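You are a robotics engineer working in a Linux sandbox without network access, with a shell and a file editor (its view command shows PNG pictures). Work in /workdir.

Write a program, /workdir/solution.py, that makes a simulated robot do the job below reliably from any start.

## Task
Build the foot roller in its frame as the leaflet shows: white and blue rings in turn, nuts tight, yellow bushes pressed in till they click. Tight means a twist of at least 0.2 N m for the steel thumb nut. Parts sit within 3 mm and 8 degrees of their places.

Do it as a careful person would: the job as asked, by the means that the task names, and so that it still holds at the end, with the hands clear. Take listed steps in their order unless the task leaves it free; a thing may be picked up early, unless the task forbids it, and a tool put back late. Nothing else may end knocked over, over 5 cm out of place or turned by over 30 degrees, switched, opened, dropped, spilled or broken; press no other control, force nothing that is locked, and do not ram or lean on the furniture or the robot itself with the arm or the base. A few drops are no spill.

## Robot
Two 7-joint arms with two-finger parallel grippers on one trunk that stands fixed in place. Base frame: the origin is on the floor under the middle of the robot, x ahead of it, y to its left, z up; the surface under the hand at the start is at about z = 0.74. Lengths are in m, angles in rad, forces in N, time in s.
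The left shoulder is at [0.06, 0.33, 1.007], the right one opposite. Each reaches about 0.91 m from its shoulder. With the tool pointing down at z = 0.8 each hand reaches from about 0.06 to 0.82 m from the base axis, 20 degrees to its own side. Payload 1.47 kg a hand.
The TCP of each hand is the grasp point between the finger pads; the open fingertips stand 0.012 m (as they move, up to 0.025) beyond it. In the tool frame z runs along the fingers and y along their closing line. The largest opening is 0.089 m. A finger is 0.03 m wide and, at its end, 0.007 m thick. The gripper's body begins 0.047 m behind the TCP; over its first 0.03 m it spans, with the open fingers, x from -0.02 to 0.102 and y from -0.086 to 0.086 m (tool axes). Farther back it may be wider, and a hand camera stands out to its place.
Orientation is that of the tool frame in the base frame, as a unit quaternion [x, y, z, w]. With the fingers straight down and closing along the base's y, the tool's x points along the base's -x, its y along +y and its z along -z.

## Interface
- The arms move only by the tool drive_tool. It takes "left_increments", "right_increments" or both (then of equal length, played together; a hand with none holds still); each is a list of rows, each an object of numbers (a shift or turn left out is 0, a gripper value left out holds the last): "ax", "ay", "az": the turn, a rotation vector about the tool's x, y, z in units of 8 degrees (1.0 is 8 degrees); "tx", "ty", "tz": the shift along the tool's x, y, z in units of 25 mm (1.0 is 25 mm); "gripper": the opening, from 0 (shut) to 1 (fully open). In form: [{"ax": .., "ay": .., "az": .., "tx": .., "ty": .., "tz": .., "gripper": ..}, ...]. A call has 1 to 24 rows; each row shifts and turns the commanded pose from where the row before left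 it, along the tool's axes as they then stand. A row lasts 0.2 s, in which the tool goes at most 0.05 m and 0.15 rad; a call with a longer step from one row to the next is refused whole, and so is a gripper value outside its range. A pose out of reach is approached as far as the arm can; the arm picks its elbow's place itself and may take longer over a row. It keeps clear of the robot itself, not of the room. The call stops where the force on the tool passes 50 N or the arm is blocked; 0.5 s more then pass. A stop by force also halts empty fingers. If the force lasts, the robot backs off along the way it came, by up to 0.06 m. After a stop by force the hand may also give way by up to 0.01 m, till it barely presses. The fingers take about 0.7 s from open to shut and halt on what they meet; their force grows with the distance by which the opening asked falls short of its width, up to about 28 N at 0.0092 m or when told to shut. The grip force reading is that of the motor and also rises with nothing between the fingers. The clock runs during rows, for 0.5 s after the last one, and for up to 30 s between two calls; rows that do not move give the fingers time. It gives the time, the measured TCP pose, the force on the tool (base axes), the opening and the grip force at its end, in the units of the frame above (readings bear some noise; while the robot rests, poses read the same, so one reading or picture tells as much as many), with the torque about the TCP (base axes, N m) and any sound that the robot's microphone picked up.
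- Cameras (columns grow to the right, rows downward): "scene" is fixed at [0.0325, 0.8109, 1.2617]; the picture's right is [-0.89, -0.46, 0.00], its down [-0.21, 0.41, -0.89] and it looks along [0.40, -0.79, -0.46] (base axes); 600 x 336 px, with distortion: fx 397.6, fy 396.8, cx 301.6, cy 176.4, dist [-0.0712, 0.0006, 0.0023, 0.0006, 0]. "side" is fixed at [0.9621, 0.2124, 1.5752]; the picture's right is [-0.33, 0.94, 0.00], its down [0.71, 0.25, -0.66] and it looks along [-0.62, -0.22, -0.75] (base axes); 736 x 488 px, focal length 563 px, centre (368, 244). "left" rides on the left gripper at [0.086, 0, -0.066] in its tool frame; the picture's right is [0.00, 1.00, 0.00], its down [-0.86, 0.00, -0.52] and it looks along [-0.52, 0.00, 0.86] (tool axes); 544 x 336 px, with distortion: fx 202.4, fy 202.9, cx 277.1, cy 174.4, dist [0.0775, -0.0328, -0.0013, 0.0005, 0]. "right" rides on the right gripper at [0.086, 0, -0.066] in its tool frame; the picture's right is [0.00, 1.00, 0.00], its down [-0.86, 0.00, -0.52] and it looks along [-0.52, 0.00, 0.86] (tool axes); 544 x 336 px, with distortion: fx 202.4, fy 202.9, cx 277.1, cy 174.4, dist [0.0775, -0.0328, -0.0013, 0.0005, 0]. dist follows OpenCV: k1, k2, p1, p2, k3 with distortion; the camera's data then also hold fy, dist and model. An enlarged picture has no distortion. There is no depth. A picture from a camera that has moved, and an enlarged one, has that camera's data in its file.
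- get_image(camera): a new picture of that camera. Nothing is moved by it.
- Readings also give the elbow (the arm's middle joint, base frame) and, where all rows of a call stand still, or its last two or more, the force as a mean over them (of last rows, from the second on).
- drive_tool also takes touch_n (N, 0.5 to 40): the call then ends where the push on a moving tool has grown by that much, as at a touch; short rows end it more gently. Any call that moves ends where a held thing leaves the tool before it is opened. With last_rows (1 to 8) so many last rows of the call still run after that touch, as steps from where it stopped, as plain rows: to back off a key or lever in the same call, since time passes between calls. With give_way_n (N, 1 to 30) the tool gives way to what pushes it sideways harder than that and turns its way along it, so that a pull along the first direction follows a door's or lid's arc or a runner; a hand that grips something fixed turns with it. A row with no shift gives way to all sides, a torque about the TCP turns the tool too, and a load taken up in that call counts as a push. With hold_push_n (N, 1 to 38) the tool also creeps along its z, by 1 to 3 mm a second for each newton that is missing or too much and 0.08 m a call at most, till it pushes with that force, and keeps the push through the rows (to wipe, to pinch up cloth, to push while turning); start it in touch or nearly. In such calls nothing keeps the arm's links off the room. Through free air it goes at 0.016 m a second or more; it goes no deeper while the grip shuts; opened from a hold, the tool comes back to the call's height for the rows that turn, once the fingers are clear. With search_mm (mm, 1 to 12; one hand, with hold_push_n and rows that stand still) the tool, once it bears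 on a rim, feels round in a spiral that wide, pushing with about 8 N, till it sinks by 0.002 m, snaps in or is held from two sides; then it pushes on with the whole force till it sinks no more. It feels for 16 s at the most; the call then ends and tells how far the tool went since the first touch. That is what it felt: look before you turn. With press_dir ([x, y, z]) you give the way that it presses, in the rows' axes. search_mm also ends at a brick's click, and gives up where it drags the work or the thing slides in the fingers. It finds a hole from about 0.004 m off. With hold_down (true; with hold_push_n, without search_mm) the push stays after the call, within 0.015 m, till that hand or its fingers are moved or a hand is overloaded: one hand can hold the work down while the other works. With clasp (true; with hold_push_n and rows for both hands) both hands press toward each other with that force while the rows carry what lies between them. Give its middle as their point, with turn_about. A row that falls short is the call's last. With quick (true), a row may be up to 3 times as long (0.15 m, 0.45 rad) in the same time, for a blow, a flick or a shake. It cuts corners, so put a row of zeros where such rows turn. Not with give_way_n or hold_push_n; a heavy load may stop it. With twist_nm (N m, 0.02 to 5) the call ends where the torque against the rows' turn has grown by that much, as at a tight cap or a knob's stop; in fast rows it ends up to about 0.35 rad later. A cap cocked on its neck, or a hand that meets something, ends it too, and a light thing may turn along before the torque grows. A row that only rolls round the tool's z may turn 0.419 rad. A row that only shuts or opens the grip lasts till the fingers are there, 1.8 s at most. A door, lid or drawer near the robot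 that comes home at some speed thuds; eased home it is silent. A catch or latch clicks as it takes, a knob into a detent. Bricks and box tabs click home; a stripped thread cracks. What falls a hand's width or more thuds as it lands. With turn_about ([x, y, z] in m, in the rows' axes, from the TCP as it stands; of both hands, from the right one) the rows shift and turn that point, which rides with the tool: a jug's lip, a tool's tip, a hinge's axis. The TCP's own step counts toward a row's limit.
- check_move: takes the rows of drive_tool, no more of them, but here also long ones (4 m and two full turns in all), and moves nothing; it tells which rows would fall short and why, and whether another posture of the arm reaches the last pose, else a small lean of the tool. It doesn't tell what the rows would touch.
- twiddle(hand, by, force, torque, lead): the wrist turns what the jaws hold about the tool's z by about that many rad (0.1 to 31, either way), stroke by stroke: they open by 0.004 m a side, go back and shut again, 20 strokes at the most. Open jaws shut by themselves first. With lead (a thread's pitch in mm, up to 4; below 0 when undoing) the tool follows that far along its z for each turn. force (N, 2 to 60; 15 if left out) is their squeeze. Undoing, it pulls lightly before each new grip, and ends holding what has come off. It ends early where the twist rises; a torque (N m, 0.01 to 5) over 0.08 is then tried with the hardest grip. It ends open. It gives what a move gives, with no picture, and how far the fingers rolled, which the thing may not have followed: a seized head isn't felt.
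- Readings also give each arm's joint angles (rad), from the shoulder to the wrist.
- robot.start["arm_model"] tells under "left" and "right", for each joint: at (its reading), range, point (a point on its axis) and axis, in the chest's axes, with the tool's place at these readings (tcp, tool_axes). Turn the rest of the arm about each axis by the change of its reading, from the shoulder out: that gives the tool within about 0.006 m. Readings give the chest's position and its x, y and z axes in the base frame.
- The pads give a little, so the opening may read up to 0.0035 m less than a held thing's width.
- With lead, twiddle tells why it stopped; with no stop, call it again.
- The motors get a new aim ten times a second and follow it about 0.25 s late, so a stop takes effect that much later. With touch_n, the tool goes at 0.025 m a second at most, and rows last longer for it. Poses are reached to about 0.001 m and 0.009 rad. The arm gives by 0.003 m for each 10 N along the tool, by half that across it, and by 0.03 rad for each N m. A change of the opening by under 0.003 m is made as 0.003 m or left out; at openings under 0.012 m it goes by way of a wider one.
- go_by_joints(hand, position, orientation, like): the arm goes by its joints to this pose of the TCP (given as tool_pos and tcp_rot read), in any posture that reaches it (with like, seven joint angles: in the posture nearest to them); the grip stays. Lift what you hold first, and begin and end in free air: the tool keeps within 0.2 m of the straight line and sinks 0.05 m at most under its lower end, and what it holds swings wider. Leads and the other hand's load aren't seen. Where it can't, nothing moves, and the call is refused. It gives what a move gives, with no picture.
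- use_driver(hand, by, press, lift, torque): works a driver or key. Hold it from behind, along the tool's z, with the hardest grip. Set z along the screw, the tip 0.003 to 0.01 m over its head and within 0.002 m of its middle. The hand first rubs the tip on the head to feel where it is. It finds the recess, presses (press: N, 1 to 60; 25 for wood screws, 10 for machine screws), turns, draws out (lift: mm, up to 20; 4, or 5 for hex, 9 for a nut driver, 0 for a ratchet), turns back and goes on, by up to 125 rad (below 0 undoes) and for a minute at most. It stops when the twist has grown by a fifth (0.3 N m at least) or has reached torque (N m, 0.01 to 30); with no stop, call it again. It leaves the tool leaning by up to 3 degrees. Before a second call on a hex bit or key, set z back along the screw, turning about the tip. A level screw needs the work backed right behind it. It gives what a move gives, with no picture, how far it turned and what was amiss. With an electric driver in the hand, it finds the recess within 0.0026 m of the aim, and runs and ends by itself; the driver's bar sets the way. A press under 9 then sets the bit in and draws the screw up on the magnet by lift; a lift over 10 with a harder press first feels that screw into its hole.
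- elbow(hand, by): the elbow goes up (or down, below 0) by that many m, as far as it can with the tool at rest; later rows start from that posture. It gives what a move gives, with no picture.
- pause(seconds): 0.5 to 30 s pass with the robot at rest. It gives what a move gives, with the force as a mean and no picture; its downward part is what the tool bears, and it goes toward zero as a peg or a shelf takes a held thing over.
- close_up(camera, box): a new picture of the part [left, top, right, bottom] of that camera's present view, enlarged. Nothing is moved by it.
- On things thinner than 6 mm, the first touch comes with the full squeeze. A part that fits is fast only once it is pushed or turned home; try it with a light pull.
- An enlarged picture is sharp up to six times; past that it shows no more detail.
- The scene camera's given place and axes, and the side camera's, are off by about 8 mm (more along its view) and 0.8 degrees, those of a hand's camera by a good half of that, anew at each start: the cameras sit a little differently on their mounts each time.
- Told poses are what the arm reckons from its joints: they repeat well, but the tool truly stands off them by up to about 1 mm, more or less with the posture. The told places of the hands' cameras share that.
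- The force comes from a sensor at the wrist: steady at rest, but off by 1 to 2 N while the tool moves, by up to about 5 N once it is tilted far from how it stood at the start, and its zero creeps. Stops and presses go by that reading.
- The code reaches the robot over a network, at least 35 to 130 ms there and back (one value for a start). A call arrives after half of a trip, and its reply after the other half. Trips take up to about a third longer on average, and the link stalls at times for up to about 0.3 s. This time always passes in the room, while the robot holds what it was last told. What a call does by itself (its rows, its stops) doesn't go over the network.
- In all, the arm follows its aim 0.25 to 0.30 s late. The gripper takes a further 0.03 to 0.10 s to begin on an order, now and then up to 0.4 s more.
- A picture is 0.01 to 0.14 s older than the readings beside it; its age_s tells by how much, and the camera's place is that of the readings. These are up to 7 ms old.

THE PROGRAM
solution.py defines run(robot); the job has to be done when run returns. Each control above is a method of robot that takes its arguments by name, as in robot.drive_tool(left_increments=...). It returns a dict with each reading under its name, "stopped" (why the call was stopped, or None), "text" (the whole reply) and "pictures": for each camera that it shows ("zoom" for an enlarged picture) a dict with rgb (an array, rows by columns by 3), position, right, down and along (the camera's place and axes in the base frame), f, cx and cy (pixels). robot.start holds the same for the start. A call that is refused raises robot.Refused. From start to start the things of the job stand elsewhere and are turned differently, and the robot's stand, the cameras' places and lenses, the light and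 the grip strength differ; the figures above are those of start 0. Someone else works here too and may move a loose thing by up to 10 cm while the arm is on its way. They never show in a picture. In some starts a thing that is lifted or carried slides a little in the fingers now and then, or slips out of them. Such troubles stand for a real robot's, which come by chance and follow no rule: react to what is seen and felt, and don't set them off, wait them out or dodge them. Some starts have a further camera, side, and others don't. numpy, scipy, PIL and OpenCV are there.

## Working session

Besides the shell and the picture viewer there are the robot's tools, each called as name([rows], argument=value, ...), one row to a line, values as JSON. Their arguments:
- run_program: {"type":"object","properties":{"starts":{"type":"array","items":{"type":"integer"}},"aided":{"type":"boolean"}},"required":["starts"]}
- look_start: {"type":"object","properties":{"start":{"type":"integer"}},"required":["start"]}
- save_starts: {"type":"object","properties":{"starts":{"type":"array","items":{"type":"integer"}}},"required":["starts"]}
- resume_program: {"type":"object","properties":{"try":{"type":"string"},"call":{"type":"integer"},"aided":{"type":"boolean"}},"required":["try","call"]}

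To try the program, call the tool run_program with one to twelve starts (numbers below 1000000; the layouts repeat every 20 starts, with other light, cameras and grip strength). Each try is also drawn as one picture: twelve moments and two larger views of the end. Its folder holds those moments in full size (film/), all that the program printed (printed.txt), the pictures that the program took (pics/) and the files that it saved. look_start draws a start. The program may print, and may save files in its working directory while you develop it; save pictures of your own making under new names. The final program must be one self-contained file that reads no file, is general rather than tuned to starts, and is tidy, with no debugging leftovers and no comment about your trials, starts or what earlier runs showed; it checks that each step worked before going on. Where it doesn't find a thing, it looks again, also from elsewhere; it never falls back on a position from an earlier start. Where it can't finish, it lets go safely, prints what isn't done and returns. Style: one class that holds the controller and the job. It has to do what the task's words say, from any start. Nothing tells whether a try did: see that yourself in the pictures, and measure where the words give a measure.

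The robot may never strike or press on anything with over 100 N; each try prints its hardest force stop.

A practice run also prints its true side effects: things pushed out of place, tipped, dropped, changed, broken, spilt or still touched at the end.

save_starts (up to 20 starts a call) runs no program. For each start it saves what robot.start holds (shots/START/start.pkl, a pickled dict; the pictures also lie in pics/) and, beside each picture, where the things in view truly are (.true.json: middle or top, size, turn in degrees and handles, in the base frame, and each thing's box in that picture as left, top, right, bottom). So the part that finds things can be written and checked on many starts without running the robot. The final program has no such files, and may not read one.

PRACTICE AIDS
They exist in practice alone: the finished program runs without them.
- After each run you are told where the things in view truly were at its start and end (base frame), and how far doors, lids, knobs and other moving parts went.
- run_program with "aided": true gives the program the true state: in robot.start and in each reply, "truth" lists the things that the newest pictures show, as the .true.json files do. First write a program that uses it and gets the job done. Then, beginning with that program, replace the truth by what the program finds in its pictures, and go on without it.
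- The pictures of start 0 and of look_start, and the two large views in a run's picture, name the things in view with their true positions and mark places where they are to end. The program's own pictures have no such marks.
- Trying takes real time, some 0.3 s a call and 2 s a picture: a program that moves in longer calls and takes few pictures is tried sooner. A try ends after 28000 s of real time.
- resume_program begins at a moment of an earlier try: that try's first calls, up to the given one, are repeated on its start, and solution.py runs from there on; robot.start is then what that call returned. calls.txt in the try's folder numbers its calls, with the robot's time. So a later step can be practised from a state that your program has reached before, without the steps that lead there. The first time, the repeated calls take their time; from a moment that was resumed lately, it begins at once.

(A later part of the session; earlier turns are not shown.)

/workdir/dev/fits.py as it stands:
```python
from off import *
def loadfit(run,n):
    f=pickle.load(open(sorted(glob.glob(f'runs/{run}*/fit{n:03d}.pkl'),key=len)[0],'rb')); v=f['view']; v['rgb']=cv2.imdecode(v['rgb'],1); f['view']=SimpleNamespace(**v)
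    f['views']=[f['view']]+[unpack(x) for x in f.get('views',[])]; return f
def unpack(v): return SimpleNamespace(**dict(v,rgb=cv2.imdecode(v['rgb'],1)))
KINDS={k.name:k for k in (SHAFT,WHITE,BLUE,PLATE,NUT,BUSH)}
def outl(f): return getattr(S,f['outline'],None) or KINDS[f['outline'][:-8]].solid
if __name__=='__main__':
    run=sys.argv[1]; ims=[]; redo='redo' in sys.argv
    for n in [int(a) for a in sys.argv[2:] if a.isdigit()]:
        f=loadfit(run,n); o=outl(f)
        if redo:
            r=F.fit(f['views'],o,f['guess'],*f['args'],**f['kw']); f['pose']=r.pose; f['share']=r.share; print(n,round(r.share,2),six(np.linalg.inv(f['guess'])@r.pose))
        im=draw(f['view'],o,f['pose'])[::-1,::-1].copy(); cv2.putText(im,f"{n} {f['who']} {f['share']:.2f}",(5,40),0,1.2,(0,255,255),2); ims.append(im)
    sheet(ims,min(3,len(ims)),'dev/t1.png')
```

```bash
cd /workdir; cat src/00_head.py src/05_shapes.py src/10_ctrl.py
```

```text
"""Builds the foot roller FR-10 in its frame, in the order of the leaflet.

Poses are 4x4 matrices in the base frame. Lengths are in metres, angles in radians.
"""
import re
from contextlib import suppress
from itertools import product
from types import SimpleNamespace

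import cv2
import numpy as np
from scipy.ndimage import distance_transform_edt, maximum_filter
from scipy.spatial.transform import Rotation

MM = 0.001
DEG = np.pi / 180
UP = np.array([0.0, 0.0, 1.0])

# The robot.
SIDE = {"left": 1, "right": -1}
OTHER = {"left": "right", "right": "left"}
SHOULDER = np.array([0.06, 0.33, 1.007])
ARM_LENGTH, WRIST_BACK, WRIST_ASIDE = 0.649, 0.247, 0.076
PALM = 47 * MM
FULL_GAP, SPARE_GAP = 0.089, 0.012
ROW_SHIFT, ROW_TURN = 0.025, 8 * DEG
WRIST_RANGE = 2.65

# The bench, mapped in square cells.
TABLE_Z, TRAVEL_Z, HIGH_Z = 0.74, 0.94, 1.03
CELL = 2 * MM
SURVEY = ((0.0, 0.1), (0.0, 0.38))
MAP_X, MAP_Y = np.arange(0.1, 1.0, CELL), np.arange(-0.74, 0.74, CELL)

# The frame, from the middle of its lower plate's top; y runs along it.
FRAME_Z = 14 * MM
SHAFT_Y, POST_Y = 30 * MM, 76 * MM
COLLAR_TOP, PLATE_TOP, SHAFT_TOP, STUD_TOP = 18 * MM, 121 * MM, 137 * MM, 139 * MM
HEX_TOP, FLANGE, COLLAR_FOOT = 108 * MM, 9.5 * MM, 123.2 * MM
JIG_HALF = np.array([39, 116]) * MM
# One side of the jig and the frame as columns: x, y, half the size along x and y, top.
RELIEF = np.array([[0, 58, 39, 58, -10], [0, 45, 28, 45, 0], [33, 54, 4, 13, 3], [-33, 54, 4, 13, 3], [0, 95, 13, 4, 3],
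                   [30, 106, 6, 6, -4], [-30, 106, 6, 6, -4], [0, 30, 12, 12, 18], [0, 76, 6, 6, 139]]) * MM

# Fitting the parts.
TRIES = 8
NUT_PITCH, NUT_TWIST, LEAST_TWIST = 1 * MM, 0.35, 0.26
PRESS_GAP, PRESS_FORCE = 13 * MM, 36

# The shafts' stand.
STAND_HALF = np.array([20, 68]) * MM
STAND_PITCH, STAND_TOP, STORED_SHAFT_TOP = 35 * MM, 20 * MM, 143 * MM


def pose(position=(0, 0, 0), turn=(0, 0, 0)):
    """The pose with this position and rotation vector."""
    matrix = np.eye(4)
    matrix[:3, :3] = Rotation.from_rotvec(turn).as_matrix()
    matrix[:3, 3] = position
    return matrix


def upright(position, yaw=0.0):
    """The pose of a thing that stands level."""
    return pose(position, yaw * UP)


def hand_pose(position, yaw, lean=0.0):
    """The tool pointing down; a positive lean raises its camera."""
    return upright(position, yaw) @ pose(turn=(0, np.pi + lean, 0))


def shifted(matrix, by):
    return pose(by) @ matrix


def carry(matrix, points):
    """Points taken from a pose's own frame into the frame it is given in."""
    return np.asarray(points, float) @ matrix[:3, :3].T + matrix[:3, 3]


def distance(first, second):
    """How far apart two poses are, seen from above."""
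    return np.hypot(*(first[:2, 3] - second[:2, 3]))


def turn_of(matrix):
    return Rotation.from_matrix(matrix[:3, :3]).as_rotvec()


def yaw_of(matrix):
    return np.arctan2(-matrix[0, 1], matrix[1, 1])


def tilt_of(matrix):
    return np.arccos(np.clip(matrix[2, 2], -1, 1))


def wrap(angle, period=2 * np.pi):
    return (angle + period / 2) % period - period / 2


def solve(misfits, values, tolerance, rounds):
    """The values that make the misfits small; misfits over the tolerance count less and less."""
    for _ in range(rounds):
        errors = misfits(values)
        slopes = np.column_stack([misfits(values + 1e-5 * way) - errors for way in np.eye(len(values))]) / 1e-5
        weights = (1 + (errors / tolerance) ** 2) ** -0.25
        values = values - np.linalg.lstsq(slopes * weights[:, None], errors * weights, rcond=None)[0]
    return values


def unit(vectors):
    return vectors / np.maximum(np.linalg.norm(vectors, axis=-1, keepdims=True), 1e-12)


# ---------------------------------------------------------------------- the shapes of the parts
# An outline is a function of the eye's place. It gives points on the part's visible edges with the
# edges' directions, six numbers a row, in the part's own frame, whose origin is the middle of its top.

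def polygon(radii, angles, centre=(0, 0)):
    return np.stack([radii * np.cos(angles), radii * np.sin(angles)], -1) + centre


def circle(radius, centre=(0, 0), corners=36):
    return polygon(radius, (np.arange(corners) + 0.5) * 2 * np.pi / corners, centre)


def rectangle(half_x, half_y, centre=(0, 0)):
    return np.array([[1, 1], [-1, 1], [-1, -1], [1, -1]]) * (half_x, half_y) + centre


def ribbed(root, tip, count):
    angles = (np.arange(count)[:, None] + (0.15, 0.365, 0.635, 0.85)) * 2 * np.pi / count
    return polygon(np.tile((root, tip, tip, root), count), angles.ravel())


def rim(eye, corners, z, face=(1, 0), pieces=1):
    """The seen part of a level edge that borders a face which looks (upward, outward) by so much."""
    sides = np.roll(corners, -1, 0) - corners
    flat = (corners[:, None] + sides[:, None] * ((np.arange(pieces) + 0.5) / pieces)[:, None]).reshape(-1, 2)
    points = np.column_stack([flat, np.full(len(flat), z)])
    along = np.column_stack([unit(sides).repeat(pieces, 0), np.zeros(len(flat))])
    normals = unit(face[0] * UP + face[1] * np.cross(along, UP))
    return np.hstack([points, along])[np.sum(normals * unit(eye - points), 1) > 0.1]


def flanks(eye, radius, low, high, centre=(0, 0), pieces=4):
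    """The two sides of an upright cylinder as they stand out against the background."""
    toward = eye[:2] - centre
    angles = np.arctan2(toward[1], toward[0]) + np.array([-1, 1]) * np.arccos(radius / np.hypot(*toward).clip(radius))
    return np.array([[*spot, z, 0, 0, 1] for spot in polygon(radius, angles, centre)
                     for z in np.linspace(low, high, pieces + 2)[1:-1]])


def hexagon_hole(eye):
    return np.vstack([rim(eye, circle(9.55 * MM, corners=6), 0, pieces=5),
                      rim(eye, circle(7.17 * MM, corners=6), -2 * MM, (1, -1), pieces=8)])


def blue_outline(eye):
    return np.vstack([hexagon_hole(eye), rim(eye, ribbed(17.1 * MM, 19.1 * MM, 18), 0)])


def white_outline(eye):
    edges = [hexagon_hole(eye), rim(eye, circle(18.55 * MM), 0)]
    for spot in polygon(19.8 * MM, np.arange(6) * 60 * DEG):
        knob = np.array([*spot, -9 * MM])
        sight = unit(eye - knob)
        across = unit(np.cross(sight, UP + 1e-6))
        spokes = circle(1, corners=18) @ np.array([across, np.cross(sight, across)])
        points = knob + 7.27 * MM * spokes
        level_with_top = points - sight * points[:, 2:] / max(sight[2], 0.05)
        seen = np.minimum(np.hypot(*points[:, :2].T), np.hypot(*level_with_top[:, :2].T)) > 20 * MM
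        edges.append(np.hstack([points, np.cross(sight, spokes)])[seen])
    return np.vstack(edges)


def nut_outline(eye):
    return np.vstack([rim(eye, ribbed(12.55 * MM, 13.7 * MM, 20), 0), rim(eye, circle(3.35 * MM), 0)])


def bush_outline(eye):
    return np.vstack([rim(eye, circle(12.54 * MM), -0.35 * MM), rim(eye, circle(4.2 * MM, corners=24), 0),
                      rim(eye, circle(12.54 * MM), -9.5 * MM, (0, 1)), flanks(eye, 12.54 * MM, -9.5 * MM, 0)])


def plate_outline(eye):
    corners = rectangle(89.5 * MM, 22.85 * MM)
    edge, foot = rim(eye, corners, 0, (0.22, -1), pieces=24), rim(eye, corners, -9.6 * MM, (0, 1), pieces=24)
    edges = [rim(eye, rectangle(11.15 * MM, 6.15 * MM), 0, pieces=10), edge[np.abs(edge[:, :2]).min(1) < 17 * MM],
             edge[np.abs(edge[:, 0]) < 84 * MM], foot[np.abs(foot[:, 0]) < 84 * MM]]
    for x in (-1, 1):
        edges += [rim(eye, circle(8.35 * MM, (x * SHAFT_Y, 0), 24), -1.15 * MM, (1, -1)),
                  rim(eye, circle(3.5 * MM, (x * POST_Y, 0), 16), -1.3 * MM, (1, -1))]
    return np.vstack(edges)


def shaft_outline(eye):
    collar = rim(eye, circle(11.1 * MM), -119 * MM)
    sight = unit(eye[:2])
    hidden = (np.abs(collar[:, :2] @ (sight[1], -sight[0])) < 7.5 * MM) & (collar[:, :2] @ sight < 0)
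    return np.vstack([rim(eye, circle(2.6 * MM, corners=16), 0), flanks(eye, 3.94 * MM, -23 * MM, -3 * MM, pieces=10),
                      collar[~hidden], rim(eye, circle(11.1 * MM), -123.2 * MM, (0, 1))])


def frame_outline(eye):
    """The frame's label and white bushes; its origin is the middle of the lower plate's top."""
    edges = [rim(eye, rectangle(5.08 * MM, 15.08 * MM, (-19 * MM, 0)), 0, pieces=12)]
    for centre in ((0, -SHAFT_Y), (0, SHAFT_Y)):
        bush = circle(12.03 * MM, centre)
        edges += [rim(eye, bush, 0, (0, 1)), rim(eye, bush, 13.45 * MM, (0, -1)),
                  flanks(eye, 12.03 * MM, 0, 13.45 * MM, centre),
                  rim(eye, circle(4.1 * MM, centre, 24), 12.35 * MM, (1, -1))]
    return np.vstack(edges)


def standing_shaft_outline(eye):
    """The shaft's outline with its origin under the collar, about which it can sway in the frame."""
    return shaft_outline(eye - COLLAR_FOOT * UP) + (0, 0, COLLAR_FOOT, 0, 0, 0)


def turned(bore, *discs):
    """The rough outline, from any side, of a part made of discs (radius, bottom, top; mm) on one axis."""
    bore, discs, spokes = bore * MM, np.array(discs) * MM, circle(1, corners=24)
    rims = [(radius, z) for radius, *ends in discs for z in ends] + [(bore, discs[:, 1].min()), (bore, discs[:, 2].max())]
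    rims = [[*(radius * spoke), z, -spoke[1], spoke[0], 0] for radius, z in rims for spoke in spokes[::1 + (radius < 5 * MM)]]

    def outline(eye):
        edges = np.vstack([rims] + [flanks(eye, *disc, pieces=int((disc[2] - disc[1]) / (3 * MM))) for disc in discs])
        rays = edges[:, None, :3] + unit(eye - edges[:, :3])[:, None] * np.arange(1, 25, 1.5)[:, None] * MM
        out, z = np.hypot(rays[..., :1], rays[..., 1:2]), rays[..., 2:]
        inside = (out > bore + 0.1 * MM) & (out < discs[:, 0] - 0.1 * MM) & (z > discs[:, 1]) & (z < discs[:, 2])
        return edges[~inside.any((1, 2))]

    return outline


def part_kind(name, outline, colour, height, half, width, hold, period, waist=0, solid=None):
    """Sizes in mm: half its footprint, its width in the grip, the fingertips' height over its underside.

    A part is gripped along its own y, and fits the same way after a turn by its period (degrees).
    Its solid is the outline by which it is known when it has fallen, with the origin at its waist below the top.
    """
    return SimpleNamespace(name=name, outline=outline, colour=colour, height=height * MM, half=np.array(half) * MM,
                           width=width * MM, hold=hold * MM, period=period * DEG, waist=waist * MM, solid=solid)


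SHAFT = part_kind("shaft", shaft_outline, "shiny", 136, (11, 11), 12, 86, 60)
WHITE = part_kind("white ring", white_outline, "white", 18, (27, 27), 49, 4, 60, 9, turned(9, (18.5, -9, 9)))
BLUE = part_kind("blue ring", blue_outline, "blue", 18, (19, 19), 37, 4, 60, 9, turned(9, (18.4, -9, 9)))
PLATE = part_kind("top plate", plate_outline, "white", 11, (90, 23), 46, 2.5, 180)
NUT = part_kind("thumb nut", nut_outline, "shiny", 15, (14, 14), 27, 4, 18, 5, turned(3.3, (13.3, -5, 5), (7.5, -10, -5)))
BUSH = part_kind("yellow bush", bush_outline, "yellow", 16, (12.5, 12.5), 25, 7.5, 15, 4.75,
                 turned(4.2, (12.5, -4.75, 4.75), (8, -11.25, -4.75)))
RINGS = (WHITE, BLUE)


def leaflet():
    """The parts in the order of the leaflet, each with its pose in the frame."""
    steps = [(SHAFT, side * SHAFT_Y, SHAFT_TOP) for side in (1, -1)]
    for layer in range(5):
        top, white_y = COLLAR_TOP + (layer + 1) * WHITE.height, (-1) ** layer * SHAFT_Y
        steps += [(BLUE, -white_y, top), (WHITE, white_y, top)]
    steps.append((PLATE, 0, PLATE_TOP))
    steps += [(NUT, side * POST_Y, PLATE_TOP + NUT.height) for side in (1, -1)]
    steps += [(BUSH, side * SHAFT_Y, PLATE_TOP + FLANGE) for side in (1, -1)]
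    return [SimpleNamespace(kind=kind, pose=upright((0, y, top), 0 if kind in RINGS else np.pi / 2))
            for kind, y, top in steps]


def fingertip(gap):
    """How far the fingertips stand beyond the TCP."""
    return 25 * MM - 13 * MM * (gap / FULL_GAP) ** 3.2


def gripper_boxes(gap):
    """The gripper's +y half with the wrist, as boxes: from and to along the tool's x, y and z."""
    pad, tip = gap / 2 / MM, fingertip(gap) / MM
    return MM * np.array([[-15, 15, pad, pad + 10, tip - 22, tip], [-15, 15, pad, pad + 19, -20, tip - 22],
                          [-13, 13, pad, pad + 30, -35, -15], [-13, 13, 0, pad + 42, -75, -35],
                          [-25, 25, 0, 54, -80, -47], [-32, 32, 0, 54, -115, -75], [-39, 39, 0, 54, -170, -115],
                          [-58, 0, 0, 18, -116, -77], [0, 102, 0, 23, -115, -47], [-60, 60, 0, 60, -300, -170]])


def column(place, half, top):
    """Points that fill a thing from the bench up; a square footprint stands for a round one."""
    if half[0] == half[1]:
        flat = np.vstack([circle(half[0], corners=int(half[0] / MM) + 2), circle(half[0] / 2, corners=8)])
    else:
        flat = np.stack(np.meshgrid(*(np.linspace(-h, h, int(h / (3.5 * MM)) + 2) for h in half)), -1).reshape(-1, 2)
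    flat = flat @ place[:2, :2].T + place[:2, 3]
    return np.vstack([np.column_stack([flat, np.full(len(flat), z)]) for z in np.arange(top, TABLE_Z - 5 * MM, -12 * MM)])


class FootRoller:
    """The controller of both arms and the job they do. One hand works at a time."""

    def __init__(self, robot):
        self.robot = robot
        self.state = robot.start
        self.hand = "left"
        self.aim = self.tool()
        self.lens = {hand: robot.start["pictures"][hand] for hand in SIDE}
        self.mount = {hand: np.linalg.inv(self.tool(hand)) @ self.told_camera(self.lens[hand]) for hand in SIDE}
        self.mount_error = {hand: np.eye(4) for hand in SIDE}
        self.frames = {}      # the frame's pose as each arm measures it
        self.stand, self.stand_score = None, 0.35
        self.things = []      # loose parts where they were last seen
        self.fitted = []      # parts that are in, with their poses in the frame
        self.held = None      # the part in the hand, with its pose in the tool's frame
        self.astray = None    # where a part left the hand, till it is seen again, and the other things at that time
        self.clicks = 0
        self.mat = np.zeros((len(MAP_X), len(MAP_Y)), bool)

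    @property
    def frame(self):
        return self.frames[self.hand]

    # ------------------------------------------------------------------ the arms

    def reading(self, name, hand=None):
        return np.asarray(self.state[f"{hand or self.hand}_{name}"])

    def tool(self, hand=None):
        """The measured pose of a hand's TCP."""
        return pose(self.reading("tool_pos", hand), Rotation.from_quat(self.reading("tcp_rot", hand)).as_rotvec())

    @staticmethod
    def shoulder(hand):
        return SHOULDER * (1, SIDE[hand], 1)

    def bearing(self, hand, point):
        """The direction in which a point lies from a hand's shoulder."""
        away = point - self.shoulder(hand)
        return np.arctan2(away[1], away[0])

    def wrist_angle(self, hand, target):
        """Roughly where the last joint stands when the tool is at this pose."""
        return wrap(SIDE[hand] * (yaw_of(target) - self.bearing(hand, target[:3, 3])) - np.pi)

    def spare_reach(self, hand, target):
        """How far the arm is from being stretched out at this pose."""
        toward = self.shoulder(hand) - carry(target, (0, 0, -WRIST_BACK))
        along = toward @ target[:3, 2]
        return ARM_LENGTH - np.hypot(along, np.linalg.norm(toward - along * target[:3, 2]) - WRIST_ASIDE)

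    def reaches(self, hand, target):
        """Whether a hand can take this pose, and the same one at the height of travel."""
        bearing, slant = self.bearing(hand, target[:3, 3]), np.hypot(*target[:2, 2])
        return (min(self.spare_reach(hand, target), self.spare_reach(hand, self.raised(target))) > 10 * MM
                and abs(self.wrist_angle(hand, target)) < WRIST_RANGE and SIDE[hand] * bearing > -72 * DEG
                and (slant < 0.6 or target[:2, 2] @ polygon(1, bearing) > 0.8 * slant))

    def drawn_in(self, target):
        """The pose, moved toward the shoulder as far as the reach asks."""
        inward = -unit((target[:3, 3] - self.shoulder(self.hand)) * (1, 1, 0))
        return next(place for place in (shifted(target, inward * by) for by in np.arange(0, 1, 0.005))
                    if self.spare_reach(self.hand, place) > 12 * MM)

    def path(self, targets, speed):
        """Poses, one for each row, along straight legs that start and end gently."""
        start, poses, side = self.aim, [], SIDE[self.hand]
        joint = self.reading("joint angles")[6]
        wrist = joint + wrap(self.wrist_angle(self.hand, start) - joint)
        for end in targets:
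            sweep = self.bearing(self.hand, end[:3, 3]) - self.bearing(self.hand, start[:3, 3])
            swing = wrap(yaw_of(end) - yaw_of(start))
            if abs(swing) + abs(sweep) > 0.6:
                swing = side * (self.wrist_angle(self.hand, end) - wrist) + sweep
            wrist += side * (swing - sweep)
            rest = turn_of(np.linalg.inv(upright((0, 0, 0), swing) @ start) @ end)
            shift = end[:3, 3] - start[:3, 3]
            length = max(np.linalg.norm(shift) / (0.2 * speed), np.hypot(swing, np.linalg.norm(rest)) / 0.135)
            count = int(np.ceil(length)) + (2 if length > 1 else 0) or 1
            steps = np.minimum(np.minimum(np.arange(1, count + 1), np.arange(count, 0, -1)), 3)
            for share in np.cumsum(steps) / steps.sum():
                step = upright((0, 0, 0), share * swing) @ start @ pose(turn=share * rest)
                step[:3, 3] = start[:3, 3] + share * shift
                poses.append(step)
            start = end
        return poses

    def play(self, poses, gap=None, **options):
        """Drives the hand through the poses; returns why it stopped early, or None."""
        for first in range(0, len(poses), 24):
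            before, rows = self.aim, []
            for target in poses[first:first + 24]:
                step = np.linalg.inv(before) @ target
                values = np.concatenate([step[:3, 3] / ROW_SHIFT, turn_of(step) / ROW_TURN])
                rows.append(dict(zip(("tx", "ty", "tz", "ax", "ay", "az"), np.round(values, 5).tolist())))
                before = target
            if gap is not None:
                rows[0]["gripper"] = float(np.clip(gap / FULL_GAP, 0, 1))
            self.state = self.robot.drive_tool(**{f"{self.hand}_increments": rows}, **options)
            self.clicks += any(sound in self.state["text"] for sound in ("snap", "click"))
            miss = np.linalg.inv(before) @ self.tool()
            trust = 1.0 if self.state["stopped"] or np.linalg.norm(miss[:3, 3]) > 2 * MM else 0.35
            self.aim = before @ pose(trust * miss[:3, 3], trust * turn_of(miss))
            if self.state["stopped"]:
                if self.held and "left the tool" in self.state["stopped"]:
                    self.lose_hold()
                return self.state["stopped"]
        return None

    def note_grip(self, kind, grip, source):
        """Notes that the hand holds a part, with the tool's pose in the part's frame and where it came from."""
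        self.held, self.astray = SimpleNamespace(kind=kind, pose=np.linalg.inv(grip), source=source, mishaps=0), None

    def note_astray(self, near):
        """Notes that the part at hand lies somewhere near a pose, and which other things are accounted for."""
        others = [thing for thing in self.things if distance(thing.pose, near) > 15 * MM]
        self.held, self.astray = None, SimpleNamespace(pose=near, others=others)

    def lose_hold(self):
        name = self.held.kind.name
        self.note_astray(self.tool())
        raise RuntimeError(f"the {name} has slipped out of the fingers")

    def move(self, *targets, gap=None, speed=0.2, rest=1):
        """Moves through free air and rests there for some rows."""
        for legs, tolerance in ((targets, 3 * MM), (targets[-1:], 8 * MM)):
            stopped = self.play(self.path(legs, speed) + [legs[-1]] * rest, gap)
            if stopped:
                raise RuntimeError(f"the {self.hand} arm {stopped}")
            if np.linalg.norm(self.tool()[:3, 3] - legs[-1][:3, 3]) < tolerance:
                return
        raise RuntimeError(f"the {self.hand} arm fell short of its aim")

    def feel(self, target, force, speed=0.02):
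        """Moves slowly toward a pose; tells whether it met something on the way."""
        return self.play(self.path([target], speed), touch_n=force) is not None

    def grip(self, gap):
        self.play([self.aim], gap)

    def raised(self, target, height=TRAVEL_Z):
        return shifted(target, max(height - target[2, 3], 0) * UP)

    def travel(self, target, gap=None, rest=1):
        """Goes to a pose over everything that stands on the bench, keeping in front of the leaflet."""
        legs = [self.raised(self.aim), self.raised(target), target]
        if self.frames and abs(target[1, 3] - self.aim[1, 3]) > 0.05:
            limit = max(frame[0, 3] for frame in self.frames.values()) + 0.12
            legs[1:1] = [shifted(leg, (limit - leg[0, 3], 0, 0)) for leg in legs[:2] if leg[0, 3] > limit]
        self.move(*[leg for leg, last in zip(legs, [self.aim] + legs) if not np.allclose(leg, last)] or [target],
                  gap=gap, rest=rest)

    def untwist(self):
        """Brings the arm back to its plain posture, high over the bench, if it has wound itself away from that."""
        joints, heading = self.reading("joint angles"), -SIDE[self.hand] * self.bearing(self.hand, self.aim[:3, 3])
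        if abs(joints[0] - heading) + abs(joints[2]) > 1.8 or abs(joints[4]) > 1.5 or joints[5] < 0:
            high = self.drawn_in(self.raised(hand_pose(self.aim[:3, 3], yaw_of(self.aim)), HIGH_Z))
            wrist = np.clip(self.wrist_angle(self.hand, high), -WRIST_RANGE, WRIST_RANGE)
            if self.play(self.path([self.raised(self.aim), high], 0.2)) is None and self.tool()[2, 3] > TRAVEL_Z:
                with suppress(self.robot.Refused):
                    self.state = self.robot.go_by_joints(
                        hand=self.hand, position=high[:3, 3].tolist(),
                        orientation=Rotation.from_matrix(high[:3, :3]).as_quat().tolist(),
                        like=np.array([heading, joints[1], 0, joints[3], 0, abs(joints[5]), wrist]).tolist())
            self.aim = self.tool()

    def park(self):
        side = SIDE[self.hand]
        self.travel(hand_pose((0.33, side * 0.52, HIGH_Z), side * 2.4), rest=0)
        self.untwist()

    def use(self, hand):
        """Makes this hand the working one, with the other out of its way."""
        if hand != self.hand:
            self.park()
            self.hand = hand
            self.aim = self.tool()

    def use_near(self, point):
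        """Changes hands if a point lies well over on the other hand's side."""
        if SIDE[self.hand] * (point[1] - self.frame[1, 3] / 2) < -0.06:
            self.use(OTHER[self.hand])

    # ------------------------------------------------------------------ the cameras

    @staticmethod
    def told_camera(picture):
        axes = np.array([picture["right"], picture["down"], picture["along"]]).T
        return pose(picture["position"], Rotation.from_matrix(axes).as_rotvec())

    def view(self, picture):
        """A picture of the hand's camera with its corrected place and the tool's pose at that time."""
        told = self.told_camera(picture)
        return SimpleNamespace(
            rgb=picture["rgb"], told=told, camera=told @ self.mount_error[self.hand],
            tool=self.tool(), dist=picture.get("dist"),
            focal=np.array([picture["f"], picture.get("fy", picture["f"])]),
            centre=np.array([picture["cx"], picture["cy"]]) - 0.5)

    @staticmethod
    def project(view, points, camera=None):
        """Pixel coordinates of points."""
        camera = view.camera if camera is None else camera
        local = (np.asarray(points) - camera[:3, 3]) @ camera[:3, :3]
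        flat = local[..., :2] / np.maximum(local[..., 2:], 1e-3)
        if view.dist is not None:
            k1, k2, p1, p2, k3 = view.dist
            x, y = flat[..., 0], flat[..., 1]
            r2 = np.minimum(x * x + y * y, 2.7)
            radial = 1 + r2 * (k1 + r2 * (k2 + r2 * k3))
            flat = np.stack([x * radial + 2 * p1 * x * y + p2 * (r2 + 2 * x * x),
                             y * radial + 2 * p2 * x * y + p1 * (r2 + 2 * y * y)], -1)
        return flat * view.focal + view.centre

    def wide(self):
        return self.view(self.robot.get_image(camera=self.hand)["pictures"][self.hand])

    def zoom(self, outline, place, margin):
        """An enlarged picture of an outline with a margin round it."""
        lens = self.view(self.lens[self.hand])
        lens.camera = self.tool() @ self.mount[self.hand] @ self.mount_error[self.hand]
        pixels, size = self.trace(lens, outline, place)[1], np.array(lens.rgb.shape[1::-1])
        part = np.max((np.ptp(pixels, axis=0) + 2 * margin * self.scale(lens, place)) / size)
        if part > 0.8:
            return self.wide()
        half = size / 2 * max(part, 1 / 6)
        middle = np.clip((pixels.min(0) + pixels.max(0)) / 2, half, size - half)
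        box = np.round(np.concatenate([middle - half, middle + half])).astype(int).tolist()
        return self.view(self.robot.close_up(camera=self.hand, box=box)["pictures"]["zoom"])
```

```bash
cd /workdir; cat src/20_fit.py src/30_find.py
```

```text
    # ------------------------------------------------------------------ fitting outlines to pictures

    def trace(self, view, outline, place):
        """An outline's points in the part's frame, their pixels and their normals in the picture."""
        edges = outline(carry(np.linalg.inv(place), view.camera[:3, 3]))
        pixels = self.project(view, carry(place, edges[:, :3]))
        ahead = self.project(view, carry(place, edges[:, :3] + 0.1 * MM * edges[:, 3:]))
        return edges[:, :3], pixels, unit(ahead - pixels) @ [[0, 1], [-1, 0]]

    @staticmethod
    def scale(view, place):
        """Pixels for each metre at a place."""
        return view.focal[0] / max((place[:3, 3] - view.camera[:3, 3]) @ view.camera[:3, 2], 0.02)

    @staticmethod
    def slopes(view, blur):
        """The change of colour across the picture along its columns and rows, in units of its grain."""
        smooth = cv2.GaussianBlur(np.sqrt(view.rgb.astype(np.float32) + 10), (0, 0), blur)
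        slopes = np.stack(np.gradient(smooth, axis=(1, 0)), -1)
        return slopes / (np.median(np.sqrt(np.sum(slopes ** 2, (2, 3)))) + 0.02 / blur)

    def search(self, views, outline, guess, slack, step):
        """Poses on a grid round a guess, one for each turn; first that whose outline lies best on the pictures' edges."""
        merits = []
        for view in views:
            slopes = self.slopes(view, max(0.8, 0.35 * step * self.scale(view, guess)))
            across = np.linalg.norm(slopes @ polygon(1, np.arange(8) * np.pi / 8).T.astype(np.float32), axis=2)
            across = np.maximum(across - np.roll(across, 4, 2), 0)
            merits.append(np.pad(across / (across + 4), ((1, 1), (1, 1), (0, 0))))
        radius = np.linalg.norm(self.trace(views[0], outline, guess)[0], axis=1).mean()
        ticks = [np.linspace(-s, s, 2 * int(s / size + 0.5) + 1) * (s >= size / 2)
                 for s, size in zip(slack, [step] * 3 + [step / radius] * 3)]
        shifts, turns = (np.stack(np.meshgrid(*three), -1).reshape(-1, 3) for three in (ticks[:3], ticks[3:]))
        found = []
        for turn in turns[np.linalg.norm(turns, axis=1) < np.pi + 0.01]:
            place, scores = guess @ pose(turn=turn), 0
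            for view, merit in zip(views, merits):
                points, _, normals = self.trace(view, outline, place)
                bins = np.round(np.arctan2(normals[:, 1], normals[:, 0]) * 8 / np.pi).astype(int) % 8
                pixels = self.project(view, carry(place, points) + (shifts @ guess[:3, :3].T)[:, None])
                cells = np.clip(np.round(pixels).astype(int) + 1, 0, np.array(merit.shape[1::-1]) - 1)
                scores = scores + merit[cells[..., 1], cells[..., 0], bins].mean(1)
            found.append((-scores.max(), len(found), guess @ pose(shifts[scores.argmax()], turn)))
        return [place for *_, place in sorted(found)]

    def match(self, view, slopes, outline, place, reach):
        """The picture's edges within reach of an outline, and the share of the outline that lies on one."""
        points, pixels, normals = self.trace(view, outline, place)
        scale, size = self.scale(view, place), np.array(slopes.shape[1::-1])
        inside = np.all((pixels > 2) & (pixels < size - 3), 1)
        if inside.sum() < 0.3 * len(points):
            return SimpleNamespace(view=view, points=points[:0], normals=normals[:0], levels=np.zeros(0), share=0.0)
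        points, pixels, normals = points[inside], pixels[inside], normals[inside]
        offsets = np.linspace(-1, 1, 25) * max(reach * scale, 2.0)
        spots = (pixels[:, None] + offsets[:, None] * normals[:, None]).astype(np.float32)
        samples = np.stack([cv2.remap(np.ascontiguousarray(slopes[..., axis]), spots, None, cv2.INTER_CUBIC)
                            for axis in (0, 1)], -1)
        across, along = (np.linalg.norm(np.einsum("nkca,na->nkc", samples, way), axis=2)
                         for way in (normals, normals @ [[0, 1], [-1, 0]]))
        before, here, after = across[:, :-2], across[:, 1:-1], across[:, 2:]
        peaks = (here >= before) & (here > after) & (here > 2.0) & (here > 1.3 * along[:, 1:-1])
        merit = peaks * np.sqrt(here) * np.exp(-(offsets[1:-1] / offsets[-1]) ** 2)
        found = np.flatnonzero(merit.max(1) > 0)
        at = (found, merit.argmax(1)[found])
        vertex = (after[at] - before[at]) / (2 * (2 * here[at] - before[at] - after[at]))
        offset = offsets[at[1] + 1] + vertex * (offsets[1] - offsets[0])
        return SimpleNamespace(view=view, points=points[found], normals=normals[found],
                               levels=np.sum(pixels[found] * normals[found], 1) + offset,
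                               share=np.sum(np.abs(offset) < max(0.625 * reach * scale, 0.7)) / len(points))

    def misfit(self, matches, place, camera=None):
        """How far the matched edges lie from the outline, in millimetres."""
        pixels = self.project(matches.view, carry(place, matches.points), camera)
        return (np.sum(pixels * matches.normals, 1) - matches.levels) / (self.scale(matches.view, place) * MM)

    def fit(self, views, outline, guess, slack, play=0.0, step=0.8 * MM, fine=0.4 * MM):
        """Finds a part in pictures; gives its pose and the share of its outline that is seen there.

        The part is sought within slack of the guess, in shifts along and turns about its own axes.
        The fine fit may also use the further play.
        """
        place = self.search(views, outline, guess, slack, step)[0]
        spread = np.maximum(slack, play) + np.zeros(6)
        free, slopes = spread > 0, [self.slopes(view, 1.0) for view in views]
        start = np.linalg.inv(guess) @ place
        values = np.concatenate([start[:3, 3], turn_of(start)])[free] / spread[free]

        def placed(values):
            change = np.zeros(6)
            change[free] = values * spread[free]
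            return guess @ pose(change[:3], change[3:])

        def matched(reach):
            return [self.match(view, slope, outline, placed(values), reach) for view, slope in zip(views, slopes)]

        for reach in (1.5 * step, 2 * fine, 1.25 * fine, fine):
            sets = matched(reach)
            values = solve(lambda v: np.concatenate([self.misfit(matches, placed(v)) for matches in sets] + [v ** 3 / 10 + v / 5]),
                           values, 0.2 * reach / MM, 4)
        sets = matched(fine)
        return SimpleNamespace(pose=placed(values), share=np.median([matches.share for matches in sets]), sets=sets)

    def sight(self, outline, guess, slack, play=0.0, step=0.8 * MM):
        """Takes a close picture of where a part should be and fits its outline there."""
        return self.fit([self.zoom(outline, guess, max(slack[:3]) + 5 * MM)], outline, guess, slack, play, step)

    # ------------------------------------------------------------------ finding things on the bench

    def chart(self, view, level=TABLE_Z + 12 * MM):
        """Maps of the bench that tell where a picture shows each colour."""
        spots = np.stack(np.meshgrid(MAP_X, MAP_Y, [level], indexing="ij"), -1)[:, :, 0]
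        pixels = self.project(view, spots).astype(np.float32)
        sight = unit(spots - view.camera[:3, 3])
        seen = ((sight @ view.camera[:3, 2] > 0.55) & (sight[..., 2] < -0.5)
                & np.all((pixels > 1) & (pixels < np.array(view.rgb.shape[1::-1]) - 2), -1))
        cover = np.zeros(view.rgb.shape[:2], np.uint8)
        for part in [part for part in self.fitted if self.frame[2, 3] + part.pose[2, 3] > level]:
            box = [(*corner, z) for corner in rectangle(*part.kind.half) for z in (0, -part.kind.height)]
            corners = self.project(view, carry(self.frame @ part.pose, box)).clip(-9999, 9999)
            cv2.fillConvexPoly(cover, cv2.convexHull(corners.astype(np.int32)), 1)
        seen &= cv2.remap(cover, pixels, None, cv2.INTER_NEAREST) == 0
        smooth = cv2.GaussianBlur(view.rgb.astype(np.float32), (0, 0), 0.6) + 4
        colour = cv2.remap(smooth, pixels, None, cv2.INTER_LINEAR)
        red, green, blue = colour.transpose(2, 0, 1)
        mat = seen & (green > 1.3 * red) & (green > 1.03 * blue)
        light = colour.mean(2) / (np.median(colour.mean(2)[mat]) if mat.any() else 100)
        mat &= light > 0.45
        ring = seen & (blue > 1.25 * green) & (blue > 1.7 * red)
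        yellow = seen & (red > 2.1 * blue) & (green > 1.7 * blue) & (red > 0.9 * green)
        tan = seen & ~yellow & (red > 1.3 * blue) & (red > 0.95 * green) & (light > 1)
        grey = seen & ~(mat | ring | yellow | tan)
        return SimpleNamespace(view=view, seen=seen, mat=mat, blue=ring, yellow=yellow, tan=tan,
                               shiny=grey * np.clip(1.5 * light - 0.9, 0, 1),
                               white=grey & (light > 1.35), steel=grey & (light > 0.75), dark=grey & (light < 1.1))

    @staticmethod
    def share_in(mask, outer, inner=0.0):
        """For each cell, the share of a mask in a ring about it."""
        steps = np.arange(-int(outer / CELL), int(outer / CELL) + 1) * CELL
        radii = np.hypot(*np.meshgrid(steps, steps))
        kernel = ((radii <= outer) & (radii >= inner)).astype(np.float32)
        return cv2.filter2D(mask.astype(np.float32), -1, kernel / kernel.sum())

    @staticmethod
    def cell(points):
        """The map's rows and columns of points."""
        cells = np.round((np.asarray(points)[..., :2] - (MAP_X[0], MAP_Y[0])) / CELL).astype(int)
        return cells[..., 0].clip(0, len(MAP_X) - 1), cells[..., 1].clip(0, len(MAP_Y) - 1)

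    def best_block(self, chart, mask, half, yaws, likely):
        """The best of the likely places for a rectangle of one colour on the mat, with its score."""
        cells = np.argwhere(likely)
        middles = cells[::len(cells) // 1500 + 1] * CELL + (MAP_X[0], MAP_Y[0])
        grid = np.stack(np.meshgrid(*(np.arange(2 * MM - h, h, 5 * MM) for h in half + 15 * MM)), -1).reshape(-1, 2)
        beyond = np.max(np.abs(grid) - half, 1)
        best = (0.0, np.eye(4))
        for yaw in yaws if len(cells) else ():
            spots = middles[:, None] + grid @ upright((0, 0, 0), yaw)[:2, :2].T
            scores = mask[self.cell(spots[:, beyond < 0])].mean(1) * chart.mat[self.cell(spots[:, beyond > 4 * MM])].mean(1)
            if scores.max() > best[0]:
                best = (scores.max(), upright((*middles[scores.argmax()], TABLE_Z), yaw))
        return best

    def spot_parts(self, chart):
        """The loose parts that a chart shows."""
        label = (self.share_in(chart.white, 6 * MM) > 0.3) & (self.share_in(chart.dark, 22 * MM, 14 * MM) > 0.5)
        score, place = self.best_block(chart, chart.dark, PLATE.half, np.arange(0, 180, 5) * DEG, label)
        things = [SimpleNamespace(kind=PLATE, pose=shifted(place, PLATE.height * UP), score=score)] if score > 0.55 else []
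        for kind, mask, hole, body in ((WHITE, chart.white, 8, 19), (BLUE, chart.blue, 8, 17),
                                       (BUSH, chart.yellow, 5, 11), (NUT, chart.steel, 4, 11)):
            margin = kind.half[0] + 11 * MM, kind.half[0] + 4 * MM
            scores = self.share_in(mask, body * MM, hole * MM) - self.share_in(mask, *margin)
            scores = cv2.GaussianBlur(scores, (0, 0), 1) * (self.share_in(chart.mat, *margin) > 0.35)
            for row, col in np.argwhere((scores > 0.76) & (scores == maximum_filter(scores, 15))):
                place = upright((MAP_X[row], MAP_Y[col], TABLE_Z + kind.height))
                things.append(SimpleNamespace(kind=kind, pose=place, score=scores[row, col]))
        return things

    def on_fixture(self, point, margin=6 * MM):
        """Whether a point lies over the jig or the shafts' stand."""
        return any(place is not None and np.all(np.abs(carry(np.linalg.inv(place), point)[:2]) < half + margin)
                   for place, half in ((self.frame, JIG_HALF), (self.stand, STAND_HALF)))

    def in_line_with_spindle(self, point):
        """Whether a point lies on the axis of a shaft or post, where the parts belong to the frame."""
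        x, y, _ = np.abs(carry(np.linalg.inv(self.frame), point))
        return min(np.hypot(x, y - SHAFT_Y), np.hypot(x, y - POST_Y)) < 10 * MM

    def look_round(self):
        """Takes a wide picture and brings the list of loose parts up to date."""
        chart = self.chart(self.wide())
        self.mat |= chart.mat
        bare = self.share_in(chart.mat, 12 * MM) > 0.75
        self.things = [thing for thing in self.things if not bare[self.cell(thing.pose[:3, 3])]]
        for new in self.spot_parts(chart):
            if not self.on_fixture(new.pose[:3, 3]):
                same = [old for old in self.things if distance(old.pose, new.pose) < 22 * MM]
                if all(new.score > old.score - 0.1 for old in same):
                    self.forget(new.pose)
                    self.things.append(new)
        return chart

    def look_from_over(self, point, height=TRAVEL_Z, lean=0.3, turn=0.0):
        """Puts the camera over a point, as nearly as the arm allows, and looks round."""
        self.untwist()
        bearing = self.bearing(self.hand, point)
        out = max(np.hypot(*(point - self.shoulder(self.hand))[:2]) - 0.06, 0.3)
        spot = self.shoulder(self.hand)[:2] + polygon(out, bearing)
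        self.travel(self.drawn_in(hand_pose((*spot, height), bearing + np.pi + turn, lean)), gap=FULL_GAP)
        return self.look_round()

    def find_frame(self):
        """Finds the frame roughly: a dark block with white marks in its middle."""
        for x, y in ((0.45, -0.1), (0.45, 0.08), (0.55, -0.2), (0.35, -0.3)):
            self.travel(hand_pose((x, y, 1.05), np.pi, 0.45), gap=FULL_GAP)
            chart = self.chart(self.wide())
            likely = (self.share_in(chart.white, 40 * MM) > 0.09) & (self.share_in(chart.dark, 40 * MM) > 0.4)
            score, place = self.best_block(chart, chart.seen & ~chart.mat, JIG_HALF, np.arange(-30, 31, 5) * DEG, likely)
            if score > 0.8:
                return shifted(place, FRAME_Z * UP)
        raise RuntimeError("the frame was not found")

    def calibrate(self, guess):
        """Measures the frame's pose and the camera's seat on the hand from views of the frame."""
        side, sets = SIDE[self.hand], []
        near_yaw = side * self.bearing(self.hand, guess[:3, 3]) + 0.55
        for x, y, z, yaw, lean in ((-0.02, 0, 0.94, np.pi, 0.4), (0.03, -0.07, 0.95, np.pi, 0),
                                   (-0.05, 0, 1.03, np.pi, 0), (-0.07, 0.1, 0.95, np.pi, 0),
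                                   (0, 0, 0.93, 4.1, 0), (-0.02, 0, 0.95, 2.1, -0.3),
                                   (0, 0, 0.93, 1.05, 0), (0, 0, 0.93, near_yaw, 0)):
            self.move(self.drawn_in(hand_pose((guess[0, 3] + x, guess[1, 3] + side * y, z), side * yaw, lean)), rest=3)
            slack = (20 * MM, 20 * MM, 5 * MM, 0, 0, 0) if sets else (20 * MM, 20 * MM, 17 * MM, 0, 0, 5 * DEG)
            seen = self.sight(frame_outline, guess, slack, (0, 0, 0, 0.03, 0.03, 0.03), 1.2 * MM)
            if seen.share > 0.7:
                guess = guess if sets else upright(seen.pose[:3, 3], yaw_of(seen.pose))
                sets += seen.sets
        if len(sets) < 6:
            raise RuntimeError(f"the {self.hand} camera did not see the frame well enough")

        def solution(values):
            return pose(values[:3], values[3:6]), upright(guess[:3, 3] + values[6:9], yaw_of(guess) + values[9])

        def misfits(values):
            error, frame = solution(values)
            return np.concatenate([self.misfit(matches, frame, matches.view.told @ error) for matches in sets])

        self.mount_error[self.hand], self.frames[self.hand] = solution(solve(misfits, np.zeros(10), 0.15, 12))

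    def survey(self, spots, turn=0.0):
        """Looks over the working hand's side of the bench, from spots given from the frame."""
        for x, y in spots:
            chart = self.look_from_over(self.frame[:3, 3] + (x, SIDE[self.hand] * y, 0), 1.05, 0.45, turn)
            score, place = self.best_block(chart, chart.tan, np.array([18, 55]) * MM, np.arange(-90, 90, 5) * DEG,
                                           self.share_in(chart.tan, 14 * MM) > 0.7)
            if score > self.stand_score:
                self.stand_score, self.stand = score, place
```

```bash
cd /workdir; cat dev/tcal.py; cat dev/tail.py; ls runs/023_start20/pics runs/023_start49/pics; cat runs/023_start49/calls.txt; cat runs/023_start33/calls.txt; head -8 runs/023_start21/calls.txt;  head -8 runs/023_start44/calls.txt
```

```text
from fits import *
import re
from multiprocessing import Pool
def one(d):
    run=d.split('/')[-1]; out=[]
    ns=[int(m[1]) for l in open(d+'/log.txt',errors='ignore') if (m:=re.match(r' fit(\d+) calibrate',l))]
    old=[l.strip() for l in open(d+'/log.txt',errors='ignore') if l.startswith(' cal ')]
    for k,hand in enumerate(('right','left')):
        fs=[loadfit(run,n) for n in ns[8*k:8*k+8]]
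        if len(fs)<8: break
        J=S.FootRoller.__new__(S.FootRoller); J.hand=hand; J.mount_error={hand:np.eye(4)}; J.frames={}
        it=iter(fs*2); J.move=lambda *a,**k:None; sh=[]
        def zoom(*a):
            v=next(it)['view']; v.camera=v.told@J.mount_error[hand]; return v
        J.zoom=zoom; fit=J.fit
        def f2(*a,**k):
            r=fit(*a,**k); sh.append((round(r.share,2),round(float(np.linalg.norm((np.linalg.inv(a[2])@r.pose)[:3,3]))*1000))); return r
        J.fit=f2; t=time.process_time()
        try: J.calibrate(fs[0]['guess']); 
        except RuntimeError as e: out.append(f'{run} {e} {sh}'); continue
        s=f'{run} {hand} n{len(sh)} min{min(x[0] for x in sh)} d{[x[1] for x in sh]} t{time.process_time()-t:.0f}'
        if k<len(old):
            a,b=eval('['+old[k][old[k].index('['):].replace('] [','],[')+']'); s+=f' diff {np.abs(six(J.mount_error[hand])-a).max():.2f} {np.abs(six(J.frames[hand])-b).max():.2f}'
        out.append(s)
    return '\n'.join(out)
if __name__=='__main__':
    ds=[d for p in sys.argv[1:] for d in sorted(glob.glob(f'runs/{p}*'))]
    with Pool(2) as p:
        for s in p.imap(one,ds): print(s)


# ---- development logging (not part of the final program)
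import pickle as _pk, traceback as _tb, os as _os
_LOG = open("log.txt", "w", buffering=1); _N = [0]
def _L(*a): print(*a, file=_LOG)
def _six(m): return np.round(np.r_[m[:3, 3] * 1000, turn_of(m) / DEG], 1).tolist()
def _extra(st):
    return " | ".join(x for x in st["text"].split("\n") if x.strip() and not x.startswith(("left_", "right_", "chest", "time", "left joints", "right joints")))
class _Spy:
    def __init__(s, r): s._r = r; s.start = r.start; s.Refused = r.Refused; s.n = 0; s.job = None; s.truth = None
    def __getattr__(s, name):
        def call(**k):
            st = getattr(s._r, name)(**k); s.n += 1
            if name == "get_image" and st.get("truth"): s.truth = st["truth"]
            if name not in ("get_image", "close_up", "check_move"):
                h = s.job.hand; ex = _extra(st)
                opts = {a: b for a, b in k.items() if "incr" not in a}
                rows = k.get(h + "_increments", [])
                _L(f"  #{s.n} {name[:5]} {h[0]} t{st['time']:.0f} r{len(rows)} {opts or ''} p{np.round(np.array(st[h + '_tool_pos']) * 1000, 1).tolist()} F{np.round(st[h + '_ft_force'], 1).tolist()} M{np.round(st[h + '_moment'], 2).tolist()} g{st[h + '_finger_gap'] * 1000:.1f} q{np.round(st[h + '_joint angles'], 1).tolist()} {ex}")
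            return st
        return call
def _wrap(name, after=None):
    f = getattr(FootRoller, name)
    def g(self, *a, **k):
        if after is None: _L(name.upper(), [getattr(x, "name", x) for x in a if not isinstance(x, np.ndarray)], "call", self.robot.n)
        try: r = f(self, *a, **k)
        except RuntimeError as e:
            raise
        if after: after(self, r, *a, **k)
        return r
    setattr(FootRoller, name, g)
def _pack(view):
    v = dict(vars(view)); v["rgb"] = cv2.imencode(".jpg", view.rgb, [cv2.IMWRITE_JPEG_QUALITY, 97])[1]; return v
def _fit(self, r, views, outline, guess, *a, **k):
    _N[0] += 1
    v = _pack(views[0]); oname = outline.__name__ if outline.__name__ != "outline" else [n for n, x in _KINDS.items() if x.solid is outline][0] + "_outline"
    import sys; who = [sys._getframe(i).f_code.co_name for i in (2, 3, 4)]; who = [w for w in who if w not in ("sight", "g", "<genexpr>", "<listcomp>")][0]
    _pk.dump(dict(view=v, views=[_pack(x) for x in views[1:]], truth=getattr(self.robot, "truth", None), outline=oname, guess=guess, args=a, kw=k, pose=r.pose, share=r.share, who=who), open(f"fit{_N[0]:03d}.pkl", "wb"))
    _L(f" fit{_N[0]} {who} {oname[:-8].replace(" ", "_")} {r.share:.2f} d{_six(np.linalg.inv(guess) @ r.pose)} at{np.round(r.pose[:3, 3] * 1000, 1).tolist()}" + (f" tilt{tilt_of(r.pose) / DEG:.0f} {[round(float(m.share), 2) for m in r.sets]} {_near(self, r.pose)}" if len(views) > 1 else ""))
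def _near(job, p):
    t = [x for x in getattr(job.robot, "truth", None) or [] if np.linalg.norm(np.array(x["centre"]) - p[:3, 3]) < 0.03]
    return [(x["name"][:6], x["centre"], x["tilt"]) for x in t]
def _susp(self, r, kind, views, known, near):
    _N[0] += 1
    _pk.dump(dict(views=[_pack(v) for v in views], kind=kind.name, known=[(t.kind.name, t.pose) for t in known], near=near, hand=self.hand, state=_dump(self), truth=getattr(self.robot, "truth", None)), open(f"sus{_N[0]:03d}.pkl", "wb"))
    _L(f" suspects{_N[0]}", [np.round(x * 1000).astype(int).tolist() for x in r[:6]], "near", np.round(near[:2, 3] * 1000).tolist())
_wrap("suspects", _susp)
_wrap("examine", lambda self, r, kind, spot: _L(" examined", kind.name, np.round(spot * 1000).tolist(), r is not None and (round(tilt_of(r) / DEG), _six(r)[:3], round(self.clearance(kind, r) * 1000, 1), _near(self, r))))
_wrap("plan_righting", lambda self, r, *a: _L(" righting", self.hand, r and (round(r.cost, 2), _six(r.target)[:3], f"yaw{yaw_of(r.target) / DEG:.0f} lean{np.arcsin(r.target[2, 0]):.2f} put{np.arcsin(r.grip[2, 0]):.2f}")))
_wrap("fit", _fit)
_wrap("plan_grip", lambda self, r, *a: _L(r and f" plan {r.hand} yaw{yaw_of(r.place) / DEG:.0f} lean{r.lean} room{r.room * 1000:.0f} direct {r.direct}"))
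_wrap("calibrate", lambda self, r, *a: _L(" cal", self.hand, _six(self.mount_error[self.hand]), _six(self.frame)))
_wrap("look_round", lambda self, r: _L(" things", " ".join(f"{t.kind.name[:2]}{t.score * 100:.0f}({t.pose[0, 3] * 1000:.0f},{t.pose[1, 3] * 1000:.0f})" for t in self.things)))
for _n in [n for n in vars(FootRoller) if n in ("put_down", "search_bench", "rescue", "stand_up")]:
    _wrap(_n, (lambda *a, **k: None) if _n in ("set_shaft", "thread_ring", "lay_plate", "screw_nut", "press_bush", "fetch", "line_up") else None)
import zlib as _z, base64 as _b64, io as _io
_KINDS = {k.name: k for k in (SHAFT, WHITE, BLUE, PLATE, NUT, BUSH)}
class _P(_pk.Pickler):
    def persistent_id(s, o):
        if isinstance(o, SimpleNamespace) and getattr(o, "name", None) in _KINDS and _KINDS[o.name] is o: return o.name
class _U(_pk.Unpickler):
    def persistent_load(s, n): return _KINDS[n]
def _dump(job):
    d = {k: v for k, v in vars(job).items() if k not in ("robot", "state")}
    d["lens"] = {h: dict(p, rgb=np.zeros_like(p["rgb"])) for h, p in job.lens.items()}
    b = _io.BytesIO(); _P(b).dump(d); return _z.compress(b.getvalue())
def _save(job): open(f"state{job.robot.n:03d}.z", "wb").write(_dump(job))
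_add = FootRoller.persist
def _add2(self, step, *a):
    if step.__name__ == "prepare" and len(self.frames) == 2: return
    if a:
        part = a[0]
        if any(p.kind is part.kind and np.allclose(p.pose, part.pose) for p in self.fitted): return
        _save(self); _L("ADD", len(self.fitted), part.kind.name, round(part.pose[1, 3] * 1000), "call", self.robot.n)
    return _add(self, step, *a)
FootRoller.persist = _add2
_rec = FootRoller.back_off
def _rec2(self, *a):
    _save(self); return _rec(self, *a)
FootRoller.back_off = _rec2
_print = print
def print(*a, **k):
    if "file" in k: return _print(*a, **k)
    _print("TROUBLE", *a, file=_LOG); _print(*a)
_STATE, _FIRST, _PRE = None, 0, None
def run(robot):
    spy = _Spy(robot)
    if _STATE:
        job = FootRoller.__new__(FootRoller); job.astray = None; vars(job).update(_U(_io.BytesIO(_z.decompress(_b64.b64decode(_STATE)))).load())
        job.robot, job.state, spy.n = spy, robot.start, _FIRST
    else: job = FootRoller(spy)
    spy.job = job
    try:
        if _PRE: _PRE(job)
        job.build()
    except Exception: _print(_tb.format_exc()[-200:]); _L(_tb.format_exc())
    _print("fitted", len(job.fitted), "calls", spy.n)
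runs/023_start20/pics:
000_left.json
000_left.png
000_right.json
000_right.png
000_scene.json
000_scene.png
000_side.json
000_side.png
005_right.json
005_right.png
007_zoom.json
007_zoom.png

runs/023_start49/pics:
000_left.json
000_left.png
000_right.json
000_right.png
000_scene.json
000_scene.png
000_side.json
000_side.png
005_right.json
005_right.png
007_zoom.json
007_zoom.png
1 4.7 s drive_tool
2 10.1 s drive_tool
3 11.3 s drive_tool
4 11.5 s get_image
5 14.6 s drive_tool
6 14.7 s close_up
1 4.7 s drive_tool
2 10.1 s drive_tool
3 11.3 s drive_tool
4 11.4 s get_image
5 15.0 s drive_tool
6 15.1 s close_up
1 4.6 s drive_tool
2 10.0 s drive_tool
3 11.2 s drive_tool
4 11.3 s get_image
5 14.1 s drive_tool
6 14.2 s close_up
7 21.1 s drive_tool
8 21.1 s close_up
1 4.6 s drive_tool
2 10.1 s drive_tool
3 11.2 s drive_tool
4 11.3 s get_image
5 14.4 s drive_tool
6 14.4 s close_up
7 20.9 s drive_tool
8 21.0 s close_up
```

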